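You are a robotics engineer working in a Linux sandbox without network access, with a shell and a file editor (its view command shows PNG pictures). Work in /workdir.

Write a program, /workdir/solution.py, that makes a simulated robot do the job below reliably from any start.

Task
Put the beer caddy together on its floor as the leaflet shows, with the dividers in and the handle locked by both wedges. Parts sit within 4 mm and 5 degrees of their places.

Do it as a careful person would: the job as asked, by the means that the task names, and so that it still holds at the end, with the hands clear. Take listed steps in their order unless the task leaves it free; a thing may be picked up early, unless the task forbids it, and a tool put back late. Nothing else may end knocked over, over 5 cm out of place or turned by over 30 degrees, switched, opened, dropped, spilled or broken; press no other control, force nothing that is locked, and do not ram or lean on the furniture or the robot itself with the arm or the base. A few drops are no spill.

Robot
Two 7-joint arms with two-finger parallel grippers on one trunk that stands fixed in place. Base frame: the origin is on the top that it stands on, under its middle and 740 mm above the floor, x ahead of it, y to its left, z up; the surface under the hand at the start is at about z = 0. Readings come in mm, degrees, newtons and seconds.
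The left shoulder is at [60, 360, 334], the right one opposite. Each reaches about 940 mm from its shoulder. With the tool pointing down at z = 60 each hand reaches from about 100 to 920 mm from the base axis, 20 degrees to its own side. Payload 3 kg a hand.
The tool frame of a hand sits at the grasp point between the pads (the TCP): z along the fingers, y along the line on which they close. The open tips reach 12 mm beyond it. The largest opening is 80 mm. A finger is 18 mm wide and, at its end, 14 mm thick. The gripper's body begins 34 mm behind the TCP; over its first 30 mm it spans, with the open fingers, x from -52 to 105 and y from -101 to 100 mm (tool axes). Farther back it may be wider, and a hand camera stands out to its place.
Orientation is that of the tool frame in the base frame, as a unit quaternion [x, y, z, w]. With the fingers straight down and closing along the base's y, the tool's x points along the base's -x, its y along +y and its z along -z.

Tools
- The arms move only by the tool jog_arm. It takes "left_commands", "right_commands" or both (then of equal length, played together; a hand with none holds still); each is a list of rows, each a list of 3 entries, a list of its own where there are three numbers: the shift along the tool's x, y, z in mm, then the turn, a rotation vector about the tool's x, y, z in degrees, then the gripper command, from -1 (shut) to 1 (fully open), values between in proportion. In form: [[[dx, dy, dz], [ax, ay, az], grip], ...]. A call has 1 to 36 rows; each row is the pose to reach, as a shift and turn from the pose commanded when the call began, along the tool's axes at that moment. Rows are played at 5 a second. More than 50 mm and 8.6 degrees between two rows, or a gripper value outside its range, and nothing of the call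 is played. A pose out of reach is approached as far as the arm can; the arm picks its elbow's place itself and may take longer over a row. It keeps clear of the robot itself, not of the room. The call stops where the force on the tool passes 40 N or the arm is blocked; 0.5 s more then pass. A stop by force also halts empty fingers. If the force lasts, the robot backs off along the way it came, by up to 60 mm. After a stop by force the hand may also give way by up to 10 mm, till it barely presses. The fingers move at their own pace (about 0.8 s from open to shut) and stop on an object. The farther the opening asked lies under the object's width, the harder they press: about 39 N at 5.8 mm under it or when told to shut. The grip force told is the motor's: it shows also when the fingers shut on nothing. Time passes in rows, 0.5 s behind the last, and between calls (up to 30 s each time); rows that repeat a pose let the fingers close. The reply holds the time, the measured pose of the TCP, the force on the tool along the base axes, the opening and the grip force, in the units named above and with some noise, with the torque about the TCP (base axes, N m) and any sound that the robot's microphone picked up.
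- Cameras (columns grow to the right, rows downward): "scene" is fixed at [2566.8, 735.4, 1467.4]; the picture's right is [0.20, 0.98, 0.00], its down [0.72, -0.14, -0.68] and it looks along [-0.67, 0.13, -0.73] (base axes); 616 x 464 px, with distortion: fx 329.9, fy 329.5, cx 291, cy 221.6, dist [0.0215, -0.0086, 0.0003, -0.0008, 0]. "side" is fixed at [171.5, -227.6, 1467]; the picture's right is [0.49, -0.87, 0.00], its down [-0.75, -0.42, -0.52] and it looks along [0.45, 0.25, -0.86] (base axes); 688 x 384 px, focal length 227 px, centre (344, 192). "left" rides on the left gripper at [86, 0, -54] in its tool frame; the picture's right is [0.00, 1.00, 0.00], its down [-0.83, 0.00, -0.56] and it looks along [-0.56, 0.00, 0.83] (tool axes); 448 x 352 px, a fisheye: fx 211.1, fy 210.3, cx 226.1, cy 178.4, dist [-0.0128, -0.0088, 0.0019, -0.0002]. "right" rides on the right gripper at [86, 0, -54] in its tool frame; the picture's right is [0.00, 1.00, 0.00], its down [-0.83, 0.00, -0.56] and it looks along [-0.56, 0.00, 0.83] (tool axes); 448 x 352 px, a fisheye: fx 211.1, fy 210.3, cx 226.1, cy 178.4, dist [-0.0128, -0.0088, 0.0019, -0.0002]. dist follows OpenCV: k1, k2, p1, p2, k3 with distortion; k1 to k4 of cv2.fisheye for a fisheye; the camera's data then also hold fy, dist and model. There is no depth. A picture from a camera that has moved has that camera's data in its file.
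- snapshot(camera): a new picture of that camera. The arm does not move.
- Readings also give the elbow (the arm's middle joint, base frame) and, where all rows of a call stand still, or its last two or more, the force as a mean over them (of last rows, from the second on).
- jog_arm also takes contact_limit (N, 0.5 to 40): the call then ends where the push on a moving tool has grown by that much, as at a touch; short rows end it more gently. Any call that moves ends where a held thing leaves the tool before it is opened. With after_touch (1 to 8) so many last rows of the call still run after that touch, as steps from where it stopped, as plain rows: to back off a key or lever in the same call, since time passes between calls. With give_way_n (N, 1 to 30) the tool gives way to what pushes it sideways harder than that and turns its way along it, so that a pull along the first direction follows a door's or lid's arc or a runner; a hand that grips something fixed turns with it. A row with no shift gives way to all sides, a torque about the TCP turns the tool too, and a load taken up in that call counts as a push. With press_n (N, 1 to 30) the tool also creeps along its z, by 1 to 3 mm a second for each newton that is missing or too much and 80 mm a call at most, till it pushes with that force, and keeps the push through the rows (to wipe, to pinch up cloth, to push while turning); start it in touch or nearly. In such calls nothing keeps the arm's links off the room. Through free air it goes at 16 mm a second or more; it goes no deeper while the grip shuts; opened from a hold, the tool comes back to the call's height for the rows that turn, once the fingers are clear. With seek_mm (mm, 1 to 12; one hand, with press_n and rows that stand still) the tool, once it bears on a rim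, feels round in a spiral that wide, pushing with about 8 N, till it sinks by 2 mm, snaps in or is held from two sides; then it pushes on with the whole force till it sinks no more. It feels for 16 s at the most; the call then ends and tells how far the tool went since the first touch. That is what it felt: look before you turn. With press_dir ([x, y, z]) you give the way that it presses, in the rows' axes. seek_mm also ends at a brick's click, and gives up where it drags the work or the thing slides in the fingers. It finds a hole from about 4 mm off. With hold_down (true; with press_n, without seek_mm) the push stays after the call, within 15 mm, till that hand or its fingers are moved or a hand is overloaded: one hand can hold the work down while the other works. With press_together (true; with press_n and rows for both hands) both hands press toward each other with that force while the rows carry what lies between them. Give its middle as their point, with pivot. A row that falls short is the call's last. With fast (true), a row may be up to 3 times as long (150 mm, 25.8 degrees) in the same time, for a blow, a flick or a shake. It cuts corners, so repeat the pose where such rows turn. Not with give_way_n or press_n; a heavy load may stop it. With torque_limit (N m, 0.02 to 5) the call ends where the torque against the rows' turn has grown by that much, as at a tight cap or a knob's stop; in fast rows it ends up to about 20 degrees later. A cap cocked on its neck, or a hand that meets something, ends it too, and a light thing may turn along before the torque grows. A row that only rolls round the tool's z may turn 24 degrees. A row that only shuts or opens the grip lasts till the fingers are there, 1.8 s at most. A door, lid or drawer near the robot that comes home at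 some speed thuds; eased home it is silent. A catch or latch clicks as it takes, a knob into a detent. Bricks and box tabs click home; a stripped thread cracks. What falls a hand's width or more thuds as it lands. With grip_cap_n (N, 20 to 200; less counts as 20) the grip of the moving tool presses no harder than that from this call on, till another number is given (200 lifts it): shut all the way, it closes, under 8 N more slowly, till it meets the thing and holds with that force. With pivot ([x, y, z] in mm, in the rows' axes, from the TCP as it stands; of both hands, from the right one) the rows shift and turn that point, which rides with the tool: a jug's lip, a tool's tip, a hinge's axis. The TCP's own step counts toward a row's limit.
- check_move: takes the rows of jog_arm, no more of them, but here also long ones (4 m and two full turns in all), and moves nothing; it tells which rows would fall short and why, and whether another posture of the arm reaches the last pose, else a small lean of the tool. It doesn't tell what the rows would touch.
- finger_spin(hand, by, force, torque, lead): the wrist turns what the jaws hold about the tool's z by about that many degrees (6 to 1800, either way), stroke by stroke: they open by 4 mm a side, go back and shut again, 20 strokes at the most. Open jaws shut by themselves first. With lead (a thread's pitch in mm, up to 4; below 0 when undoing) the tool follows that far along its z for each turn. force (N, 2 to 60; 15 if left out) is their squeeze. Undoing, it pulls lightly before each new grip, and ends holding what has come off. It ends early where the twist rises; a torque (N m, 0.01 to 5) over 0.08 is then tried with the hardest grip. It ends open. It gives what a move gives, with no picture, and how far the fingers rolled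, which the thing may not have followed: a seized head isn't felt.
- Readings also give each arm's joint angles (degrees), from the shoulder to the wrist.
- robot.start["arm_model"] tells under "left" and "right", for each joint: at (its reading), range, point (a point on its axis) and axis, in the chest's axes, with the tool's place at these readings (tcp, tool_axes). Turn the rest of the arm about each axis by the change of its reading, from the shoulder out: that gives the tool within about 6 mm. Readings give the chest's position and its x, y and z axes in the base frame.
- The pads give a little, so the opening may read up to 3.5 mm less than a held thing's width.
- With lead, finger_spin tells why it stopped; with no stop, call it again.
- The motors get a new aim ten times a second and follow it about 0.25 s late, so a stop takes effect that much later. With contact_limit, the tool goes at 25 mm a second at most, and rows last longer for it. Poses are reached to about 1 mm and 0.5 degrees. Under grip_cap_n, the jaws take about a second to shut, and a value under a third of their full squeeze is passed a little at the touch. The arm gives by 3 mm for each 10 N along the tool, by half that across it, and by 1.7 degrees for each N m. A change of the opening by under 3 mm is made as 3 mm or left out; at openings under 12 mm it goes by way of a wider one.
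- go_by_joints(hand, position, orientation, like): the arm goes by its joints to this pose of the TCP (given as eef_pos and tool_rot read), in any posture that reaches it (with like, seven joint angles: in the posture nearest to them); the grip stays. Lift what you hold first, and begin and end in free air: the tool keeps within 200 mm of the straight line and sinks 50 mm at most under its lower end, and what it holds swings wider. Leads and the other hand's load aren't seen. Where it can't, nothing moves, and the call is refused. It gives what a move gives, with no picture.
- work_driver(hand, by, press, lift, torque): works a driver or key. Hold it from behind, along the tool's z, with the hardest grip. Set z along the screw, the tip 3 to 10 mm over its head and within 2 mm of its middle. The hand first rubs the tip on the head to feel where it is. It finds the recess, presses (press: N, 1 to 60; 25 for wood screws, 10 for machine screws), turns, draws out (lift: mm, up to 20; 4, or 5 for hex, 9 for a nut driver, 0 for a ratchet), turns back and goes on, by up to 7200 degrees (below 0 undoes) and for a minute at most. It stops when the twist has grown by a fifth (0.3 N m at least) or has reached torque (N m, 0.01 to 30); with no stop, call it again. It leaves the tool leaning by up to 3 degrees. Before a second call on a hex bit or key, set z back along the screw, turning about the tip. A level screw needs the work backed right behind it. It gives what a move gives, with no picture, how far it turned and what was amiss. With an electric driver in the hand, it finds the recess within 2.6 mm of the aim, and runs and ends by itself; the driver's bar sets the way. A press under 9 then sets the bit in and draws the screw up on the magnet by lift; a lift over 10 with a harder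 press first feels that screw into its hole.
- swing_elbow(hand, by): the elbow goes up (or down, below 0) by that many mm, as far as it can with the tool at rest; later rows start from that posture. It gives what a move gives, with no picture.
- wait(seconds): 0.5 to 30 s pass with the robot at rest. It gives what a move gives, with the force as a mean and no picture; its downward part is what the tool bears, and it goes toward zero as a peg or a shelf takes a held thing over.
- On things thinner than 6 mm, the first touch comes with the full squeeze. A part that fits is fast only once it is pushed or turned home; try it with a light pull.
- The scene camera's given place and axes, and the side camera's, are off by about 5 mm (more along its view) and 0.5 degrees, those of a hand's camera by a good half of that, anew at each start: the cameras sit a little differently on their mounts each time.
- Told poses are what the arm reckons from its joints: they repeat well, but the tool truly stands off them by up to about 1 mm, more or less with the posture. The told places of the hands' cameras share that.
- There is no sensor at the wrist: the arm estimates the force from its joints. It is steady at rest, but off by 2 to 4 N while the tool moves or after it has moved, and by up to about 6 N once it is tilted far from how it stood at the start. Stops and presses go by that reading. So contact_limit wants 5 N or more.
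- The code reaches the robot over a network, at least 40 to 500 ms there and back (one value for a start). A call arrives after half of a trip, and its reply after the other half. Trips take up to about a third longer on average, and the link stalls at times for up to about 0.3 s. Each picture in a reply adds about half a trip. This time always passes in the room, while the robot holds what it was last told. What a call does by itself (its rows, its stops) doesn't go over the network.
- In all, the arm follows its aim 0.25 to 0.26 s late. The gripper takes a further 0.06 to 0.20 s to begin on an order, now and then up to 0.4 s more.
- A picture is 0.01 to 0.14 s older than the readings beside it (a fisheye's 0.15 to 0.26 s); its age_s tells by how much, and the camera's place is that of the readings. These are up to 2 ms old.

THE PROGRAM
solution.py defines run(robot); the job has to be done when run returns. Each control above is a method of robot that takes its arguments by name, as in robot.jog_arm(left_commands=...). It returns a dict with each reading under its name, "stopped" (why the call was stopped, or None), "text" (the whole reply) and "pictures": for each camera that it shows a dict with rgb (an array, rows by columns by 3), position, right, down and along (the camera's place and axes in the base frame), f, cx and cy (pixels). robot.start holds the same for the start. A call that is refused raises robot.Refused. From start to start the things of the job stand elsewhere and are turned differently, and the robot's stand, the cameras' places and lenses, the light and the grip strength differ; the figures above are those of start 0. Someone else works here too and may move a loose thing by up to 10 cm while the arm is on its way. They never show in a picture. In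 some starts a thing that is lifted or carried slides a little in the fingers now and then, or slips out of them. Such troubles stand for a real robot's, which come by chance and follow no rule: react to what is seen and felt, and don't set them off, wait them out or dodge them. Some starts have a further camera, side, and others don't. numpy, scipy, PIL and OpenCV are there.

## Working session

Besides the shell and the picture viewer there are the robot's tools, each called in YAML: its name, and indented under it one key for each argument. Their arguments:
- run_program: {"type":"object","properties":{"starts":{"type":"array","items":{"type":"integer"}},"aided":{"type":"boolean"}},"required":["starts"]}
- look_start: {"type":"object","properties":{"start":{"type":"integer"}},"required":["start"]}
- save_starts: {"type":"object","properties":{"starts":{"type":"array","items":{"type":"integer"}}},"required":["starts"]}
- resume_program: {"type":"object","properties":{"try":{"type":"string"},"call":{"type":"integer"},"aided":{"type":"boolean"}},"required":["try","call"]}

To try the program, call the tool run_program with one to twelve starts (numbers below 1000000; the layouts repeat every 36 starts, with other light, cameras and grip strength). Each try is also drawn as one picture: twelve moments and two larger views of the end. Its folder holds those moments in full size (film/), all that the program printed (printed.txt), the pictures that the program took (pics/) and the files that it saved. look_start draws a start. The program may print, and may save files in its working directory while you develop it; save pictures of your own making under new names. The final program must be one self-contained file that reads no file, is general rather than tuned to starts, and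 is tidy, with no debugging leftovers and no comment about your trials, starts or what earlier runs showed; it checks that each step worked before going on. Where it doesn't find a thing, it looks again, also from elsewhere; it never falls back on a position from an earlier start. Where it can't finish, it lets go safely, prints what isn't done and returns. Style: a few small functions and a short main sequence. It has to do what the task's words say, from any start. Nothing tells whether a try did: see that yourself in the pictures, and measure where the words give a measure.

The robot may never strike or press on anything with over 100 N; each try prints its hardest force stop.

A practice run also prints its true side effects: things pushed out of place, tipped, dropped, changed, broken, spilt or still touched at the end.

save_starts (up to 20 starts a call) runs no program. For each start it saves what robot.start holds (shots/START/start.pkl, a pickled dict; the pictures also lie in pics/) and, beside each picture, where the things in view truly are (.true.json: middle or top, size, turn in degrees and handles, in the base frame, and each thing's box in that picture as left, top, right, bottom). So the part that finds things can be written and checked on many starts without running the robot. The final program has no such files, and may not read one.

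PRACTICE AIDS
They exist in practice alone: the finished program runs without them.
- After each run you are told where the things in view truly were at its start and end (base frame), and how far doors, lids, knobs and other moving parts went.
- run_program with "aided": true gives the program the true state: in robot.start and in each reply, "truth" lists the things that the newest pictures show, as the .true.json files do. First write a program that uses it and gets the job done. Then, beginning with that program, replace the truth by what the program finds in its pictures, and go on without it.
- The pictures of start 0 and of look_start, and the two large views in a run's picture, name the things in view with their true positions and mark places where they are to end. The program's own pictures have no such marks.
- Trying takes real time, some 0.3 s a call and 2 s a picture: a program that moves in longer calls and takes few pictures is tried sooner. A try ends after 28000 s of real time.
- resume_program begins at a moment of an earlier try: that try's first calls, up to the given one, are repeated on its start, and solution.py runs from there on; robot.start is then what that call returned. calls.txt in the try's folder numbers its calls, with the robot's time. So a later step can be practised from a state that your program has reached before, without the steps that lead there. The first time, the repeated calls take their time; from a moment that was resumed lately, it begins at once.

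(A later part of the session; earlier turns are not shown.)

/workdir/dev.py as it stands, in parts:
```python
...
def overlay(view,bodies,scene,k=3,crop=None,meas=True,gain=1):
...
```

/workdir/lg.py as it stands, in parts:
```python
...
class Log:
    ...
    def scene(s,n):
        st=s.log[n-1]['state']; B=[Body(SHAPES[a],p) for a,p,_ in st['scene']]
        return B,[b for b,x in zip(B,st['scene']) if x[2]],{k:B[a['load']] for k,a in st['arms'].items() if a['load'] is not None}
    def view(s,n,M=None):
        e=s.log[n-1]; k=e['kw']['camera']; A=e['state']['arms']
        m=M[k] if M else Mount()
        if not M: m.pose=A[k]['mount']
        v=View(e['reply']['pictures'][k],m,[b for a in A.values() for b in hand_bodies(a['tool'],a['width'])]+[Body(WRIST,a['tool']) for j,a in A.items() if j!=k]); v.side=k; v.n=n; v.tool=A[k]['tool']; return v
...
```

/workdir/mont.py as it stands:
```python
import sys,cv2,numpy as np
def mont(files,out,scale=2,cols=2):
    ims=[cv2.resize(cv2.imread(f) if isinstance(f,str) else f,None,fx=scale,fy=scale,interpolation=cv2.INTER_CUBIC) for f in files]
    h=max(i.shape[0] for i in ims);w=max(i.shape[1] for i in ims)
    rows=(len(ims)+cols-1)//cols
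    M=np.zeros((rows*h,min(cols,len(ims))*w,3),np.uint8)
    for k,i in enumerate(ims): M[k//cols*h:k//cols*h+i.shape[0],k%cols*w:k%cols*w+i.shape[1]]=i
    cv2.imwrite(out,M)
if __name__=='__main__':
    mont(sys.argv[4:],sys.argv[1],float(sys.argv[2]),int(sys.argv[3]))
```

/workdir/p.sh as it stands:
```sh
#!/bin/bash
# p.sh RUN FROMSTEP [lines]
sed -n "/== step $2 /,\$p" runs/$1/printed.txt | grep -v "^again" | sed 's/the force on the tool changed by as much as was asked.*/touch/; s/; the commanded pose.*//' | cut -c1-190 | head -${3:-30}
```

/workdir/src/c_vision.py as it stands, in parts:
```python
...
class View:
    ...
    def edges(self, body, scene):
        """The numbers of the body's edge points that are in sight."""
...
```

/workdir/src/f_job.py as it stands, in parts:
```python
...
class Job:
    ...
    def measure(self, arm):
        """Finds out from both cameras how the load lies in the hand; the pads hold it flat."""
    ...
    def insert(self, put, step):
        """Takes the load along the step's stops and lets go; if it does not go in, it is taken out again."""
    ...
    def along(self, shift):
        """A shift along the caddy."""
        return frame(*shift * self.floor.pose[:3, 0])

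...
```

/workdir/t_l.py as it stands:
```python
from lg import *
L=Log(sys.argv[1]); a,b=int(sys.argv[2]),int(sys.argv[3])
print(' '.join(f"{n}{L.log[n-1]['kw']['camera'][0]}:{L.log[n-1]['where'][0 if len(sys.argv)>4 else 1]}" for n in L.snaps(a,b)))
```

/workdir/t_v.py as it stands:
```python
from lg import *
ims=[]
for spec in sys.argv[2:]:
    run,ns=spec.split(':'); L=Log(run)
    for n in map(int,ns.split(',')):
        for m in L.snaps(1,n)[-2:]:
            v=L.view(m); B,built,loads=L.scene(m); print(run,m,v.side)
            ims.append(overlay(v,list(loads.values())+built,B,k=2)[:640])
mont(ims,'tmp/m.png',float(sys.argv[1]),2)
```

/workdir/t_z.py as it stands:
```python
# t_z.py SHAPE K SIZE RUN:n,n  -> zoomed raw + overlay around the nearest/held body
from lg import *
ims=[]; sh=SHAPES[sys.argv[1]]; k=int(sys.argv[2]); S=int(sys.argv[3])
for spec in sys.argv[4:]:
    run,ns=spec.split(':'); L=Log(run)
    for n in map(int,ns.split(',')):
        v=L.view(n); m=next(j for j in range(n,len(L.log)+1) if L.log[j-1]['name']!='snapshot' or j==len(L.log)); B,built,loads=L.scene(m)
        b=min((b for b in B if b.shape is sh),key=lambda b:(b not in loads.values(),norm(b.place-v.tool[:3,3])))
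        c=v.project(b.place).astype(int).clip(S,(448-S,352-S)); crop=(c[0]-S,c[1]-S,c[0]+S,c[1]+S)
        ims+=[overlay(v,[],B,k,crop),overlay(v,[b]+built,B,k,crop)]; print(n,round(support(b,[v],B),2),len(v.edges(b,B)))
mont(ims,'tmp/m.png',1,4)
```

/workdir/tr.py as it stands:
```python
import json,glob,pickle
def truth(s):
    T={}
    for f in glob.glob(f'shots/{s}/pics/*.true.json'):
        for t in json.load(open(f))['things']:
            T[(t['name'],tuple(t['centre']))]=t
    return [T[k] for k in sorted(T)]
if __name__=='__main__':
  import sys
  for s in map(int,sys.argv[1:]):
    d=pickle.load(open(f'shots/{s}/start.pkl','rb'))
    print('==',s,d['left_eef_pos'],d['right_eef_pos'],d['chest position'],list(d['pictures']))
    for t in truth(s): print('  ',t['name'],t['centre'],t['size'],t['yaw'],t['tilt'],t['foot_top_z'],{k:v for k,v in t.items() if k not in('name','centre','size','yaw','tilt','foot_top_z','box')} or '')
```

```bash
cd /workdir && ./p.sh 019_start16 8 60
```

```text
== step 8 long divider call 488 clock 861.9 cpu 243
[0.73, 0.71, 0.7] pick left [ 230.1 -119.1   51.7] moved [  -0.3    5.4    0.0    0.0    1.8 -180.0]
width 4.5 force [0.0 0.4 0.2]
in hand 0.74 [ 0.2  0.6  0.3 -0.0  0.5 -0.0]
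[0.43, 0.28, 0.24] in hand 0.62 [-0.5 -0.2  0.3  0.0 -0.5 -0.0]
stop [  0.0   0.0 130.0] nudge [0.0 0.0 0.0] True [-1.4  0.9 -0.9] lag 0.9 sway [3.3 0.6] off [-0.5 -0.5  0.1 -0.0 -0.5  0.1]
[0.64, 0.55, 0.46] in hand 0.64 [ 0.0 -0.1  1.4  0.0  0.0  0.1]
stop [ 0.0  0.0 14.0] nudge [0.0 0.0 0.0] True [-0.5  1.7 -0.4] lag 2.2 sway [2.7 0.0] off [ 0.3  0.2  1.7 -0.1 -0.3  0.0]
[0.47, 0.4, 0.38] in hand 0.61 [ 0.2 -0.3  2.5  0.0 -0.2  0.0]
stop [2.0 0.0 5.5] nudge [0.0 0.0 0.0] True [0.5 0.1 0.5] lag 3.8 sway [2.2 0.0] off [ 0.5 -0.4  3.1 -0.0 -0.4  0.0]
[0.48, 0.45, 0.44] in hand 0.61 [ 0.1  0.3  0.9 -0.0 -0.2 -0.0]
stop [2.0 0.0 5.5] nudge [0.0 0.0 0.0] True [-2.2 -0.3  4.2] lag 4.8 sway [1.7 0.0] off [ 0.5 -0.4  3.7 -0.1 -0.6 -0.1]
[0.41, 0.39, 0.36] in hand 0.52 [-0.3 -0.3 -0.2  0.0  1.2  0.0]
stop [2.0 0.0 5.5] nudge [0.0 0.5 0.0] True [-2.0  1.9  6.6] lag 3.9 sway [1.1 0.0] off [-0.2 -0.9  2.7 -0.0  0.7  0.0]
[0.39, 0.29, 0.23] in hand 0.42 [ 0.5 -0.0 -0.3 -0.0  1.7 -0.0]
stop [2.0 0.0 5.5] nudge [ 0.0 -0.5  0.0] True [-2.8  1.5  3.8] lag 4.8 sway [0.6 0.0] off [-0.2 -0.7  1.6  0.1  1.9  0.0]
  #539 stopped in row 5 (left hand): touch
[0.52, 0.39, 0.37] in hand 0.44 [ 0.2  0.1  0.0 -0.0 -0.0  0.0]
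stop [2.0 0.0 5.5] nudge [0.5 0.0 0.0] False [-0.5  0.7 -1.1] lag 3.9 sway [1.1 0.0] off [-0.5  0.1  3.7  0.2 -0.1  0.1]
[0.47, 0.41, 0.25] in hand 0.53 [-1.4  0.0  1.2  0.0  0.6  0.0]
stop [2.0 0.0 5.5] nudge [-0.5  0.0 -0.0] True [-2.7  1.5  3.3] lag 4.1 sway [0.6 0.0] off [-2.9 -0.8  3.5  0.3  0.4  0.1]
  #551 stopped in row 5 (left hand): touch
[0.43, 0.25, 0.22] in hand 0.44 [ 1.7  0.0 -1.1 -0.0 -0.8 -0.0]
stop [2.0 0.0 5.5] nudge [0.0 1.0 0.0] False [ 0.0  0.7 -1.4] lag 4.8 sway [1.1 0.0] off [ 0.1  0.5  3.5  0.2 -0.8  0.1]
  #557 stopped in row 5 (left hand): touch
[0.49, 0.38, 0.25] in hand 0.47 [-1.6 -0.3  0.9  0.0 -0.1  0.0]
stop [2.0 0.0 5.5] nudge [ 0.0 -1.0  0.0] False [-1.2 -0.6  0.8] lag 4.1 sway [1.1 0.0] off [-2.4 -0.7  3.8  0.2 -0.1  0.1]
  #563 stopped in row 5 (left hand): touch
[0.41, 0.4, 0.31] in hand 0.51 [ 0.7  0.1 -0.3 -0.0  0.4  0.0]
stop [2.0 0.0 5.5] nudge [1.0 0.0 0.0] False [-0.1 -0.2  2.5] lag 4.7 sway [1.1 0.0] off [ 1.3 -0.3  4.6  0.2  0.0  0.3]
  #569 stopped in row 5 (left hand): touch
[0.49, 0.49, 0.24] in hand 0.49 [-0.6  0.3  0.0  0.0  0.3 -0.0]
stop [2.0 0.0 5.5] nudge [-1.0  0.0 -0.0] False [-2.8 -1.1  1.1] lag 4.6 sway [1.1 0.0] off [-2.8 -0.3  3.5  0.2  0.6  0.3]
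TROUBLE the part does not go in
[0.7, 0.69, 0.53] in hand 0.68 [ 2.9  0.8 -5.7 -0.0 -3.7 -0.0]
[0.45, 0.39, 0.37] in hand 0.63 [-0.7 -0.6  0.1  0.0  0.2 -0.0]
[0.53, 0.45, 0.4] in hand 0.56 [-1.4 -0.2  0.5 -0.0 -0.2 -0.0]
stop [  0.0   0.0 130.0] nudge [0.0 0.0 0.0] True [-1.0  0.4  0.4] lag 1.2 sway [1.7 0.0] off [-0.8 -0.3  0.5 -0.2 -0.4 -0.1]
[0.52, 0.5, 0.49] in hand 0.65 [ 0.2 -0.2 -1.5  0.0 -0.2  0.0]
stop [ 0.0  0.0 14.0] nudge [0.0 0.0 0.0] True [ 0.3  0.5 -0.6] lag -0.9 sway [0.0 0.0] off [ 0.0 -0.1 -1.5  0.3 -0.4 -0.1]
[0.38, 0.38, 0.31] in hand 0.57 [-3.6  0.2  0.7  0.0  2.3  0.0]
stop [2.0 0.0 5.5] nudge [0.0 0.0 0.0] True [-1.2  1.3 -0.7] lag 4.9 sway [0.0 0.0] off [-3.4  0.3  0.8  0.2  2.4 -0.1]
  #610 stopped in row 5 (left hand): touch
[0.46, 0.4, 0.36] in hand 0.56 [-2.3 -0.0  0.1  0.0  2.7  0.0]
stop [2.0 0.0 5.5] nudge [0.0 0.0 0.0] False [-1.9 -0.7  0.1] lag 6.3 sway [0.0 0.0] off [-3.1 -0.0  1.4  0.1  2.8 -0.1]
[0.51, 0.46, 0.4] in hand 0.53 [-0.8 -0.1  0.4 -0.0  1.4 -0.0]
stop [2.0 0.0 5.5] nudge [0.0 0.5 0.0] True [-3.6  2.0  0.4] lag 4.1 sway [0.0 0.0] off [-3.7 -0.1  0.8  0.1  1.9 -0.2]
[0.47, 0.46, 0.43] in hand 0.55 [-1.8  0.1  0.3  0.0  2.1  0.0]
stop [2.0 0.0 5.5] nudge [ 0.0 -0.5  0.0] True [-3.6  0.3 -0.4] lag 4.9 sway [1.7 0.0] off [-3.3 -0.1  0.9  0.2  2.3 -0.3]
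[0.49, 0.46, 0.46] in hand 0.54 [-1.0  0.2  0.6  0.0  1.6 -0.0]
stop [2.0 0.0 5.5] nudge [0.5 0.0 0.0] True [-3.7 -0.8  0.5] lag 4.6 sway [1.7 0.0] off [-3.5  0.2  1.0 -0.0  2.1 -0.3]
  #634 the left forearm leant on something, up to 16 N
  #635 the left forearm leant on something, up to 16 N
[0.47, 0.45, 0.4] in hand 0.4 [-3.2 -0.1  1.9  0.0 -1.5  0.0]
stop [2.0 0.0 5.5] nudge [-0.5  0.0 -0.0] True [-6.2  0.7  1.2] lag 10.1 sway [0.0 1.1] off [-3.8 -1.0  8.1 -0.1 -1.2 -0.2]
  #638 the left forearm leant on something, up to 16 N
  #640 stopped in row 5 (left hand): touch
[0.49, 0.47, 0.39] in hand 0.5 [-1.5  0.1  1.1 -0.0 -1.3 -0.1]
stop [2.0 0.0 5.5] nudge [0.0 1.0 0.0] False [ 0.1 -0.2 -0.7] lag 8.3 sway [0.0 0.0] off [-3.8  1.1  6.1  0.1 -1.3 -0.2]
  #646 stopped in row 4 (left hand): touch
```

```bash
cd /workdir && python t_l.py 019_start16 488 535 && python lg.py 019_start16 500 530 | cut -c1-200 && python t_v.py 0.8 019_start16:514,520,526
```

```text
488r:check 492l:place 502l:measure 503r:measure 507l:measure 508r:measure 512l:measure 513r:measure 517l:measure 518r:measure 523l:measure 524r:measure 529l:measure 530r:measure 535l:measure
500 go/swing/go_by_joints r 903.4 [ 560.4 -307.4  330.6] q [  3  -8   0 128  12  60 -94] F [-0.1  2.2  1.4] w 80.0 0.1 
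501 watch/look/settle r 904.5 [ 560.3 -307.4  330.5] q [  3  -8   0 128  12  59 -94] F [0.3 1.8 1.3] w 80.0 0.0 
502 snap left
503 snap right
504 advance/move/jog l 906.9 [578.9 -95.  357.8] q [ 11  37  44  70 -19  87  51] F [-0.5  2.2 -0.5] w 4.3 38.4 
505 advance/move/jog l 913.2 [ 578.1 -165.1  232.1] q [ 21  51  38  65 -24  78  55] F [-1.4  0.9 -0.9] w 4.3 38.2 
506 watch/look/settle r 914.2 [ 560.4 -307.4  330.5] q [  3  -8   0 128  12  59 -94] F [0.  2.  1.2] w 80.0 0.0 
507 snap left
508 snap right
509 advance/move/jog l 917.8 [ 579.5 -165.2  232.6] q [ 21  51  38  64 -23  79  55] F [ 0.2  0.7 -1.4] w 4.3 38.0 
510 advance/move/jog l 923.1 [ 580.9 -164.3  115.8] q [ 21  61  37  65 -26  70  55] F [-0.5  1.7 -0.4] w 4.3 38.2 
511 watch/look/settle r 924.1 [ 560.4 -307.4  330.5] q [  3  -8   0 128  12  59 -94] F [0.2 2.  1.1] w 80.0 0.1 
512 snap left
513 snap right
514 advance/move/jog l 928.1 [ 580.9 -164.1  114.1] q [ 21  61  37  65 -26  70  54] F [0.2 3.3 0.1] w 4.3 38.4 
515 advance/move/jog l 929.8 [ 583.  -164.7  106.2] q [ 22  62  36  64 -26  70  54] F [0.5 0.1 0.5] w 4.3 38.0 
516 watch/look/settle r 930.9 [ 560.4 -307.4  330.5] q [  3  -8   0 128  12  59 -94] F [0.1 2.1 1.2] w 80.0 0.1 
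517 snap left
518 snap right
519 advance/move/jog l 935.3 [ 580.6 -164.5  114.3] q [ 22  61  37  64 -26  71  54] F [ 1.6  1.7 -1.7] w 4.3 37.9 
520 advance/move/jog l 936.0 [ 580.7 -164.6  111.1] q [ 22  61  36  64 -26  70  54] F [1.  1.6 0.4] w 4.3 38.2 
521 advance/move/jog l 937.6 [ 582.7 -165.1  105.8] q [ 22  62  36  64 -26  70  54] F [-2.2 -0.3  4.2] w 4.3 38.2 
522 watch/look/settle r 938.7 [ 560.3 -307.4  330.6] q [  3  -8   0 128  12  59 -94] F [0.2 1.7 1.2] w 80.0 0.0 
523 snap left
524 snap right
525 advance/move/jog l 942.7 [ 580.9 -163.9  110.8] q [ 22  61  36  65 -25  70  54] F [ 1.1  0.7 -0.1] w 4.3 38.1 
526 advance/move/jog l 943.5 [ 580.8 -164.   110.6] q [ 22  61  36  65 -25  70  54] F [0.8 0.6 0. ] w 4.3 37.7 
527 advance/move/jog l 945.1 [ 582.4 -165.2  105. ] q [ 22  62  36  64 -26  70  54] F [-2.   1.9  6.6] w 4.5 38.3 
528 watch/look/settle r 946.1 [ 560.3 -307.4  330.6] q [  3  -8   0 128  12  59 -94] F [0.2 1.9 1.2] w 80.0 0.0 
529 snap left
530 snap right
019_start16 512 left
019_start16 513 right
019_start16 517 left
019_start16 518 right
019_start16 523 left
019_start16 524 right
```

View /workdir/tmp/m.png

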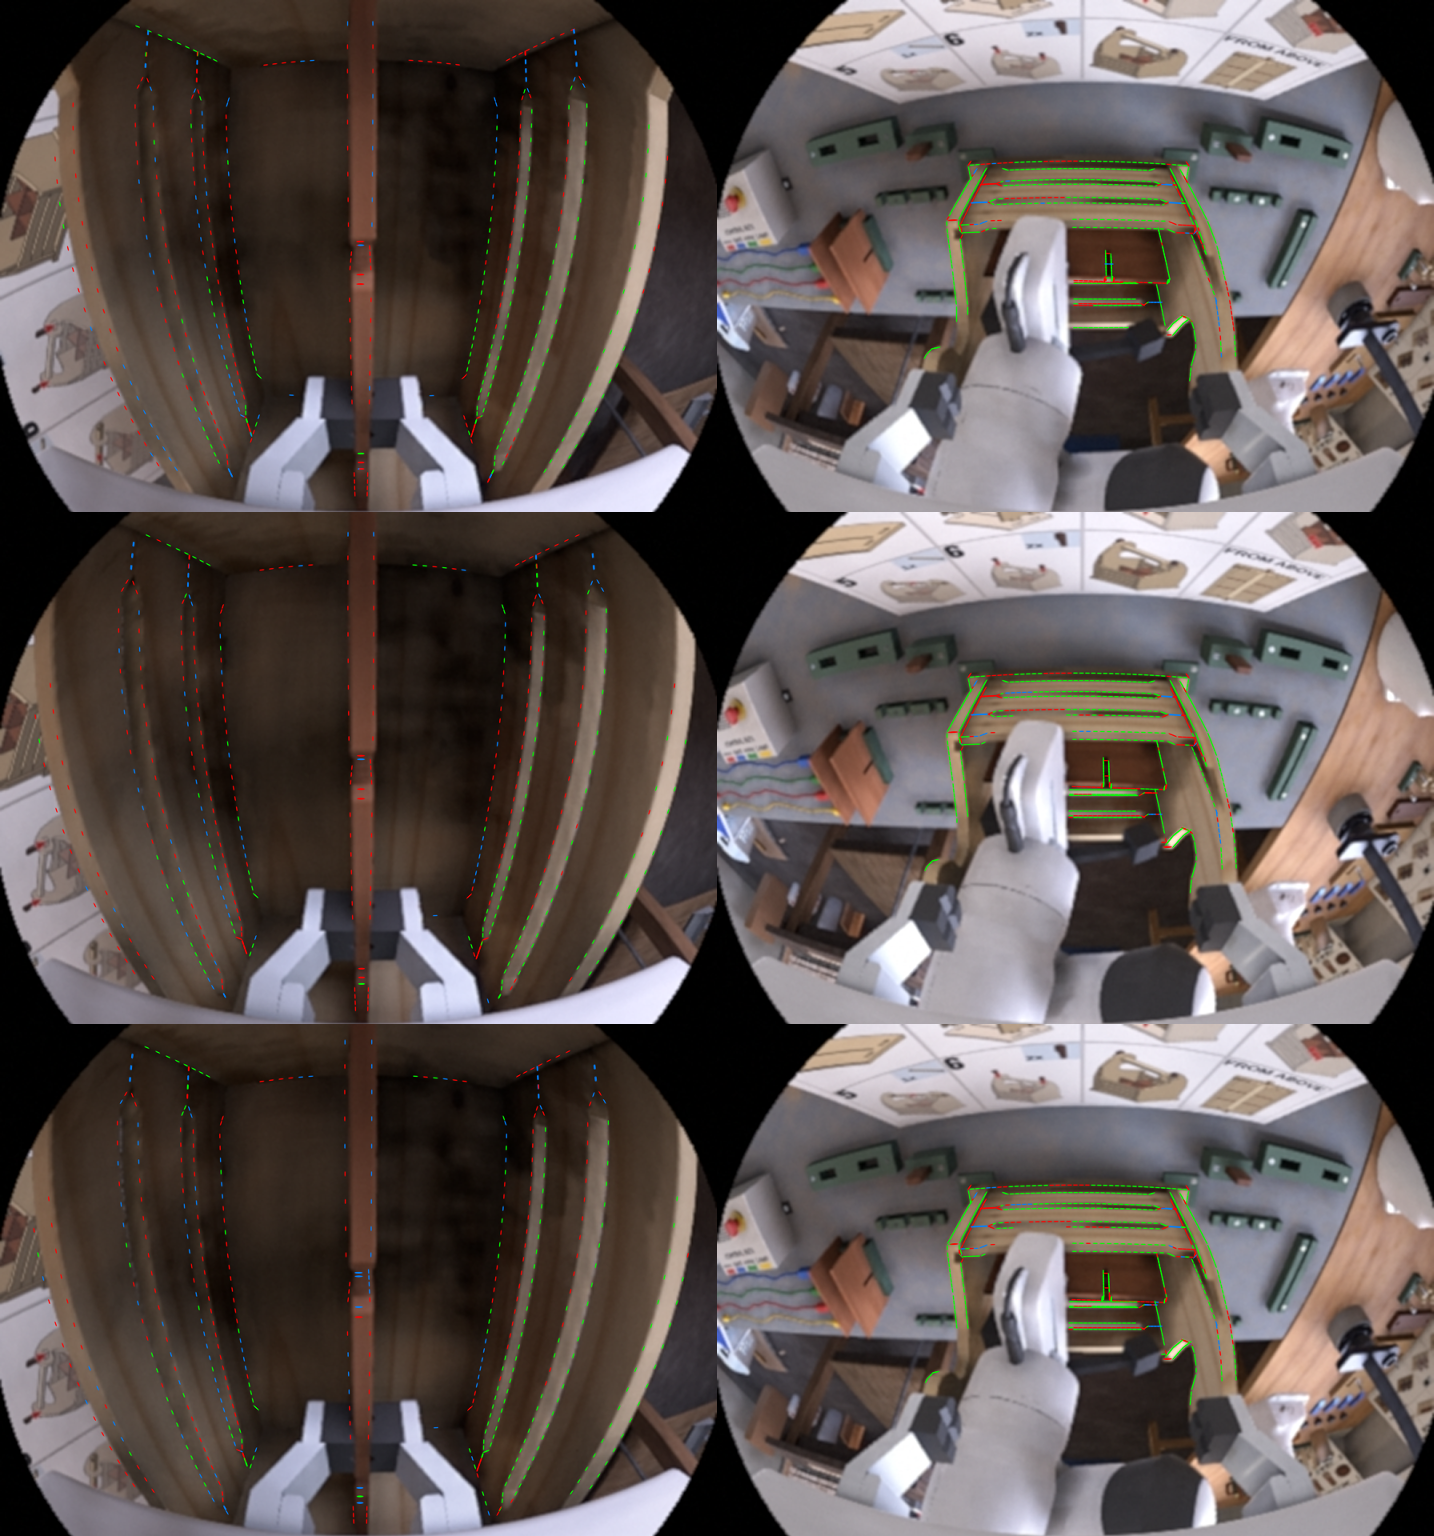

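```bash
cd /workdir && cat dev.py | head -60; python t_z.py LONG 5 45 019_start16:508,513,518,524
```

```text
import glob,pickle,time,sys
for f in sorted(glob.glob('/workdir/src/[a-w]_*.py')): exec(compile(open(f).read(),f,'exec'))
from mont import mont
np.set_printoptions(suppress=True,precision=2,linewidth=190)
NAMES={'end panel':PANEL,'side slat':SLAT,'short divider':SHORT,'walnut wedge':WEDGE,'long divider':LONG,'handle bar':HANDLE,'caddy floor':FLOOR,'caddy leaflet':LEAFLET}
SN={v:k.split()[-1] if 'divider' not in k else k.split()[0] for k,v in NAMES.items()}
def true_bodies(truth):
    out=[]
    for t in truth:
        sh=NAMES[t['name']]; yaw=t['yaw']
        if sh is PANEL: yaw-=90
        if sh in(FLOOR,LEAFLET): yaw-=180
        out.append(Body(sh,frame(*t['centre'],rz=yaw)@(frame(y=24,z=4,rx=30.4) if sh is LEAFLET else np.eye(4))))
    return out
def survey(s):
    d=pickle.load(open(f'/workdir/runs/008_start{s}/survey.pkl','rb'))
    M={'left':Mount(),'right':Mount()}
    V=[View(v['pic'],M[v['side']],hand_bodies(v['tool'],80)) for v in d['views']]
    for v,w in zip(V,d['views']): v.side=w['side']; v.tool=w['tool']
    return V,M,true_bodies(d['truth'])
def overlay(view,bodies,scene,k=3,crop=None,meas=True,gain=1):
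    im=cv2.resize((np.sqrt(view.image[...,::-1])*255*gain).clip(0,255).astype(np.uint8),None,fx=k,fy=k,interpolation=cv2.INTER_CUBIC)
    P=lambda p:tuple(np.round(((p+.5)*k-.5)*16).astype(int))
    for b in bodies:
        i=view.edges(b,scene)
        if not len(i): continue
        pts,_,off,sh=view.measure(b,i,1)
        px,ac=view.crossings(pts,turned(b.pose,b.shape.along[i]))
        for p,a,o,s in zip(px,ac,off,sh):
            t=a[::-1]*(1,-1)*1.3
            cv2.line(im,P(p-t),P(p+t),(0,255,0) if abs(o)<.5 and s>.03 else (255,128,0) if s<=.03 else (0,0,255),1,cv2.LINE_AA,4)
    if crop: im=im[crop[1]*k:crop[3]*k,crop[0]*k:crop[2]*k]
    return im
508 0.83 117
513 0.7 76
518 0.68 74
524 0.73 74
```

View /workdir/tmp/m.png

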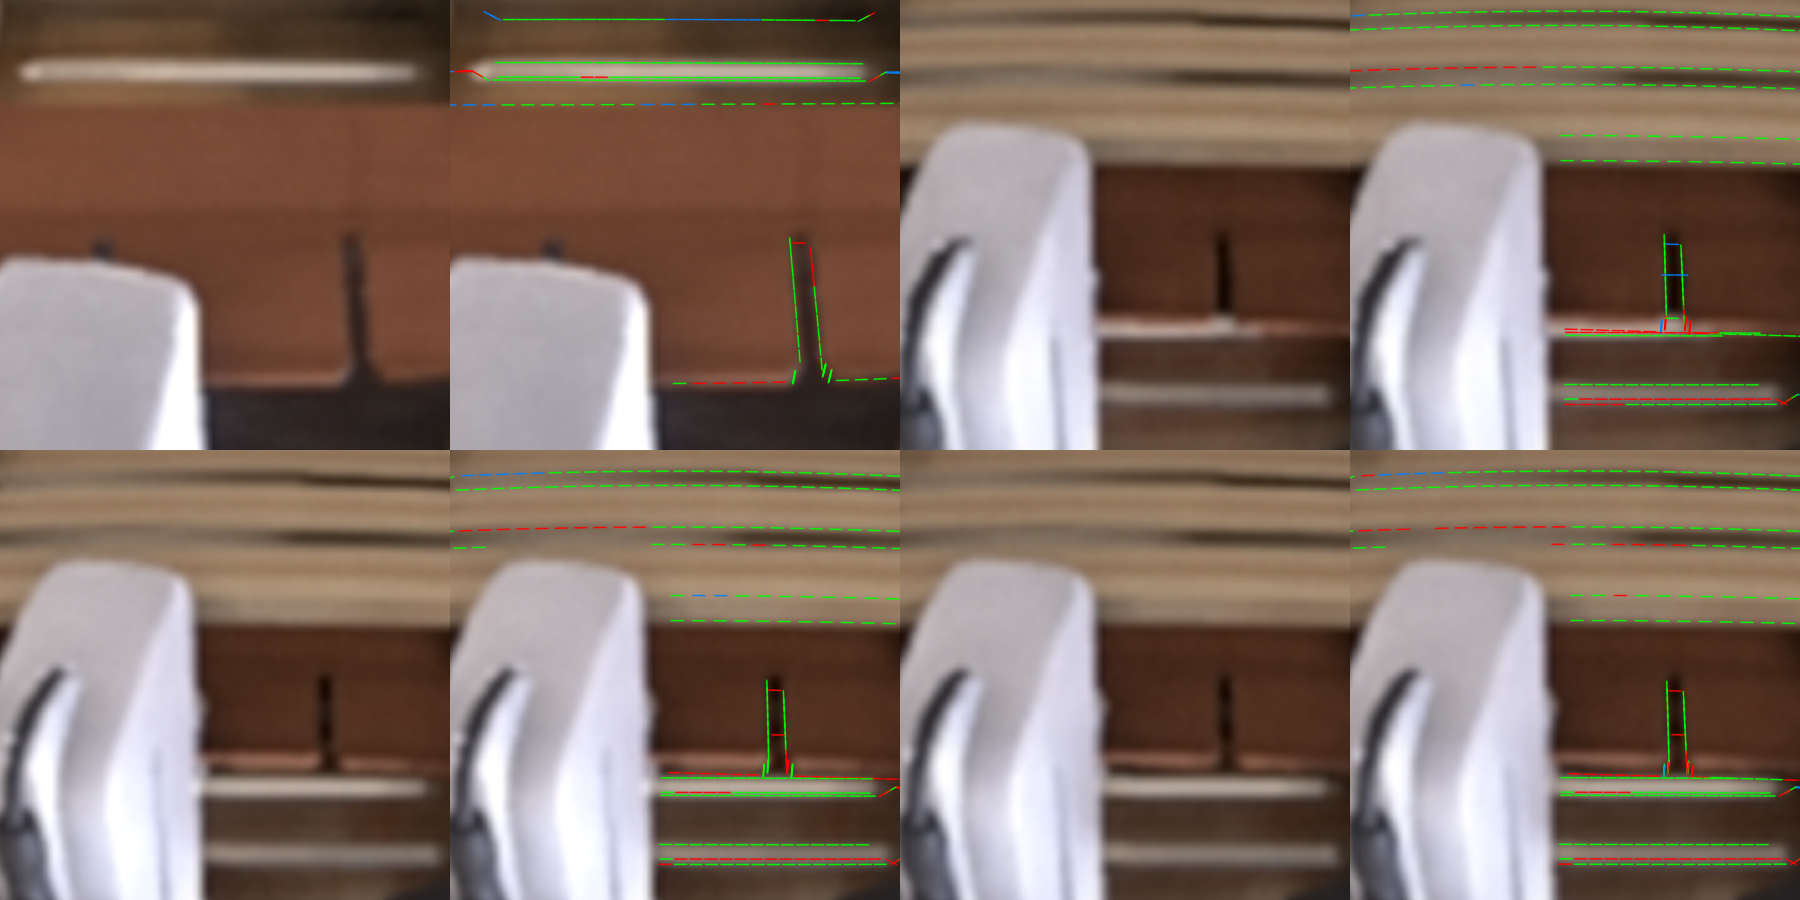

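```bash
cd /workdir && cat > t_o.py <<'EOF'
from lg import *
L=Log(sys.argv[1]); ims=[]
for n in map(int,sys.argv[2].split(',')):
    v=L.view(n); B,built,loads=L.scene(n); b=list(loads.values())[0]
    i=v.edges(b,B); p,r,o,s=v.measure(b,i,3)
    k=np.abs(b.shape.along[i][:,0])<.9
    print(n,'long sides',(~k).sum(),'off',np.median(o[~k]).round(2),np.abs(o[~k]).mean().round(2),'sharp',np.median(s[~k]).round(3))
    for a in zip(b.shape.points[i][k],r[k],o[k],s[k]): print('   ',*[np.round(x,2) for x in a])
    crop=(190,90,265,340)
    ims+=[overlay(v,[],B,4,crop,gain=1.6),overlay(v,[b],B,4,crop,gain=1.6)]
mont(ims,'tmp/m.png',1,6)
EOF
python t_o.py 019_start16 502,507,512; python - <<'EOF'
import sys; sys.path.insert(0,'/workdir')
from tr import truth
for t in truth(16): print(t['name'],t.get('size'))
EOF
```

```text
502 long sides 40 off -1.07 1.28 sharp 0.084
    [38.67 -0.3  47.64] [-0.96  0.   -1.47] 0.26 0.03
    [38.67 -0.1  47.64] [-0.96  0.   -1.47] 0.28 0.02
    [38.67  0.1  47.64] [-0.96 -0.   -1.47] 0.29 0.02
    [38.67  0.3  47.64] [-0.96  0.   -1.47] 0.27 0.02
    [37.29 -0.3  45.86] [-0.99  0.   -1.46] 0.82 0.05
    [37.29 -0.1  45.86] [-0.99  0.   -1.46] 0.76 0.05
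    [37.29  0.1  45.86] [-0.99 -0.   -1.46] 0.7 0.04
    [37.29  0.3  45.86] [-0.99  0.   -1.46] 0.67 0.04
    [29.33 -0.3  47.64] [-1.1   0.   -1.53] -0.61 0.06
    [29.33 -0.1  47.64] [-1.1   0.   -1.53] -0.6 0.06
    [29.33  0.1  47.64] [-1.1   0.   -1.53] -0.6 0.05
    [29.33  0.3  47.64] [-1.1   0.   -1.53] -0.59 0.05
    [-29.33  -0.3   47.64] [-2.66  0.   -1.27] -2.91 0.06
    [-29.33  -0.1   47.64] [-2.66  0.   -1.27] -2.85 0.05
    [-29.33   0.1   47.64] [-2.66 -0.   -1.27] -2.84 0.06
    [-29.33   0.3   47.64] [-2.66  0.   -1.27] -2.86 0.06
    [-30.88   2.28  42.61] [ 0.16 -2.8  -0.  ] -1.87 0.11
    [-30.88  -2.28  42.61] [-0.28 -2.79  0.  ] -0.55 0.02
    [-30.88   2.28  38.08] [ 0.15 -2.66 -0.  ] -1.65 0.1
    [-30.88  -2.28  38.08] [-0.26 -2.65  0.  ] -2.56 0.08
    [-30.88   2.28  33.55] [ 0.14 -2.52 -0.  ] -1.67 0.1
    [-30.88  -2.28  33.55] [-0.25 -2.52  0.  ] -2.4 0.09
    [-30.88   2.28  29.03] [ 0.14 -2.4  -0.  ] -1.78 0.07
    [-30.71  -0.3   45.86] [-2.66  0.   -1.18] 1.37 0.08
    [-30.71  -0.1   45.86] [-2.66  0.   -1.18] 1.35 0.07
    [-30.71   0.1   45.86] [-2.66  0.   -1.18] 1.37 0.07
    [-30.71   0.3   45.86] [-2.66  0.   -1.18] 1.41 0.07
    [-37.29  -0.3   45.86] [-2.85  0.   -0.98] -0.5 0.09
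    [-37.29  -0.1   45.86] [-2.85  0.   -0.98] -0.48 0.09
    [-37.29   0.1   45.86] [-2.85  0.   -0.98] -0.47 0.1
    [-37.29   0.3   45.86] [-2.85 -0.   -0.98] -0.44 0.1
    [-38.67  -0.3   47.64] [-2.95  0.   -0.98] 1.88 0.08
    [-38.67  -0.1   47.64] [-2.95  0.   -0.98] 1.94 0.08
    [-38.67   0.1   47.64] [-2.95  0.   -0.98] 2.01 0.08
    [-38.67   0.3   47.64] [-2.95  0.   -0.98] 2.1 0.08
507 long sides 40 off -0.62 0.93 sharp 0.072
    [38.67 -0.3  47.64] [-0.94 -0.   -1.48] 2.21 0.02
    [38.67 -0.1  47.64] [-0.94 -0.   -1.48] 2.25 0.02
    [38.67  0.1  47.64] [-0.94 -0.   -1.48] 2.28 0.02
    [38.67  0.3  47.64] [-0.94 -0.   -1.48] 2.34 0.02
    [37.29 -0.3  45.86] [-0.97 -0.   -1.46] 1.69 0.04
    [37.29 -0.1  45.86] [-0.97 -0.   -1.46] 1.63 0.04
    [37.29  0.1  45.86] [-0.97 -0.   -1.46] 1.56 0.04
    [37.29  0.3  45.86] [-0.97 -0.   -1.46] 1.5 0.04
    [29.33 -0.3  47.64] [-1.08  0.   -1.54] 0.1 0.04
    [29.33 -0.1  47.64] [-1.08  0.   -1.54] 0.06 0.03
    [29.33  0.1  47.64] [-1.08  0.   -1.54] 0.08 0.03
    [-29.33  -0.3   47.64] [-2.64  0.   -1.33] -0.68 0.03
    [-29.33  -0.1   47.64] [-2.64  0.   -1.33] -0.61 0.03
    [-29.33   0.1   47.64] [-2.64  0.   -1.33] -0.56 0.03
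    [-29.33   0.3   47.64] [-2.64  0.   -1.33] -0.53 0.03
    [-30.88   2.28  42.61] [ 0.18 -2.81  0.  ] -0.09 0.06
    [-30.88  -2.28  42.61] [-0.24 -2.8   0.  ] 0.41 0.09
    [-30.88   2.28  38.08] [ 0.17 -2.66  0.  ] -0.21 0.03
    [-30.88  -2.28  38.08] [-0.23 -2.66  0.  ] 0.24 0.09
    [-30.88   2.28  33.55] [ 0.16 -2.53  0.  ] 1.44 0.02
    [-30.88  -2.28  33.55] [-0.22 -2.53  0.  ] 0.22 0.09
    [-30.88   2.28  29.03] [ 0.15 -2.41  0.  ] 0.8 0.03
    [-30.71  -0.3   45.86] [-2.64  0.   -1.24] -0.7 0.01
    [-30.71  -0.1   45.86] [-2.64  0.   -1.24] -0.64 0.01
    [-30.71   0.1   45.86] [-2.64  0.   -1.24] 3.62 0.05
    [-30.71   0.3   45.86] [-2.64  0.   -1.24] 3.66 0.04
    [-37.29  -0.3   45.86] [-2.83  0.   -1.05] 2.2 0.05
    [-37.29  -0.1   45.86] [-2.83  0.   -1.05] 2.23 0.06
    [-37.29   0.1   45.86] [-2.83  0.   -1.05] 2.26 0.06
    [-37.29   0.3   45.86] [-2.83  0.   -1.05] 2.28 0.06
    [-38.67  -0.3   47.64] [-2.93  0.   -1.05] 0.07 0.05
    [-38.67  -0.1   47.64] [-2.93  0.   -1.05] 0.11 0.05
    [-38.67   0.1   47.64] [-2.93  0.   -1.05] 0.13 0.06
    [-38.67   0.3   47.64] [-2.93  0.   -1.05] 0.16 0.06
512 long sides 40 off -1.77 1.72 sharp 0.12
    [38.67 -0.3  47.64] [-1.01 -0.   -1.45] -2.44 0.03
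    [38.67 -0.1  47.64] [-1.01 -0.   -1.45] -2.42 0.04
    [38.67  0.1  47.64] [-1.01 -0.   -1.45] -2.41 0.04
    [38.67  0.3  47.64] [-1.01 -0.   -1.45] -2.38 0.04
    [37.29 -0.3  45.86] [-1.04 -0.   -1.43] 1.51 0.04
    [37.29 -0.1  45.86] [-1.04 -0.   -1.43] 1.51 0.04
    [37.29  0.1  45.86] [-1.04 -0.   -1.43] 1.5 0.04
    [37.29  0.3  45.86] [-1.04 -0.   -1.43] 1.5 0.04
    [29.33 -0.3  47.64] [-1.16 -0.   -1.51] 0.12 0.05
    [29.33 -0.1  47.64] [-1.16 -0.   -1.51] 0.09 0.04
    [29.33  0.1  47.64] [-1.16 -0.   -1.51] 0.06 0.04
    [29.33  0.3  47.64] [-1.16 -0.   -1.51] 0.04 0.04
    [-29.33  -0.3   47.64] [-2.74  0.   -1.19] -3.57 0.04
    [-29.33  -0.1   47.64] [-2.74  0.   -1.19] -3.63 0.04
    [-29.33   0.1   47.64] [-2.74  0.   -1.19] -3.67 0.04
    [-29.33   0.3   47.64] [-2.74  0.   -1.19] -3.71 0.04
    [-30.88   2.28  42.61] [ 0.17 -2.84 -0.  ] -1.47 0.15
    [-30.88  -2.28  42.61] [-0.28 -2.83  0.02] -1.68 0.07
    [-30.88   2.28  38.08] [ 0.16 -2.69 -0.  ] -1.46 0.14
    [-30.88  -2.28  38.08] [-0.26 -2.68  0.02] -2.17 0.09
    [-30.88   2.28  33.55] [ 0.15 -2.55 -0.  ] -1.46 0.16
    [-30.88  -2.28  33.55] [-0.25 -2.54  0.01] -1.88 0.12
    [-30.88   2.28  29.03] [ 0.15 -2.43 -0.  ] -1.6 0.13
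    [-30.71  -0.3   45.86] [-2.74  0.   -1.1 ] 0.91 0.08
    [-30.71  -0.1   45.86] [-2.74  0.   -1.1 ] 0.94 0.07
    [-30.71   0.1   45.86] [-2.74  0.   -1.1 ] 0.96 0.07
    [-30.71   0.3   45.86] [-2.74  0.   -1.1 ] 1.0 0.06
    [-37.29  -0.3   45.86] [-2.92  0.   -0.88] 3.62 0.07
    [-37.29  -0.1   45.86] [-2.92  0.   -0.88] -1.96 0.02
    [-37.29   0.1   45.86] [-2.92  0.   -0.88] -1.66 0.03
    [-37.29   0.3   45.86] [-2.92  0.   -0.88] -1.5 0.03
    [-38.67  -0.3   47.64] [-3.02  0.   -0.88] 1.34 0.07
    [-38.67  -0.1   47.64] [-3.02  0.   -0.88] 1.36 0.07
    [-38.67   0.1   47.64] [-3.02  0.   -0.88] 1.43 0.07
    [-38.67   0.3   47.64] [-3.02  0.   -0.88] 1.54 0.07
caddy floor [256.0, 166.0, 18.0]
caddy leaflet [420.0, 193.0, 265.0]
end panel [12.0, 166.0, 284.0]
end panel [12.0, 166.0, 284.0]
handle bar [282.0, 20.0, 18.0]
long divider [195.0, 5.0, 96.0]
short divider [132.0, 5.0, 90.0]
short divider [132.0, 5.0, 90.0]
side slat [215.0, 9.0, 38.0]
side slat [215.0, 9.0, 38.0]
side slat [215.0, 9.0, 38.0]
side slat [215.0, 9.0, 38.0]
side slat [215.0, 9.0, 38.0]
side slat [215.0, 9.0, 38.0]
walnut wedge [21.0, 8.0, 64.0]
walnut wedge [21.0, 8.0, 64.0]
```

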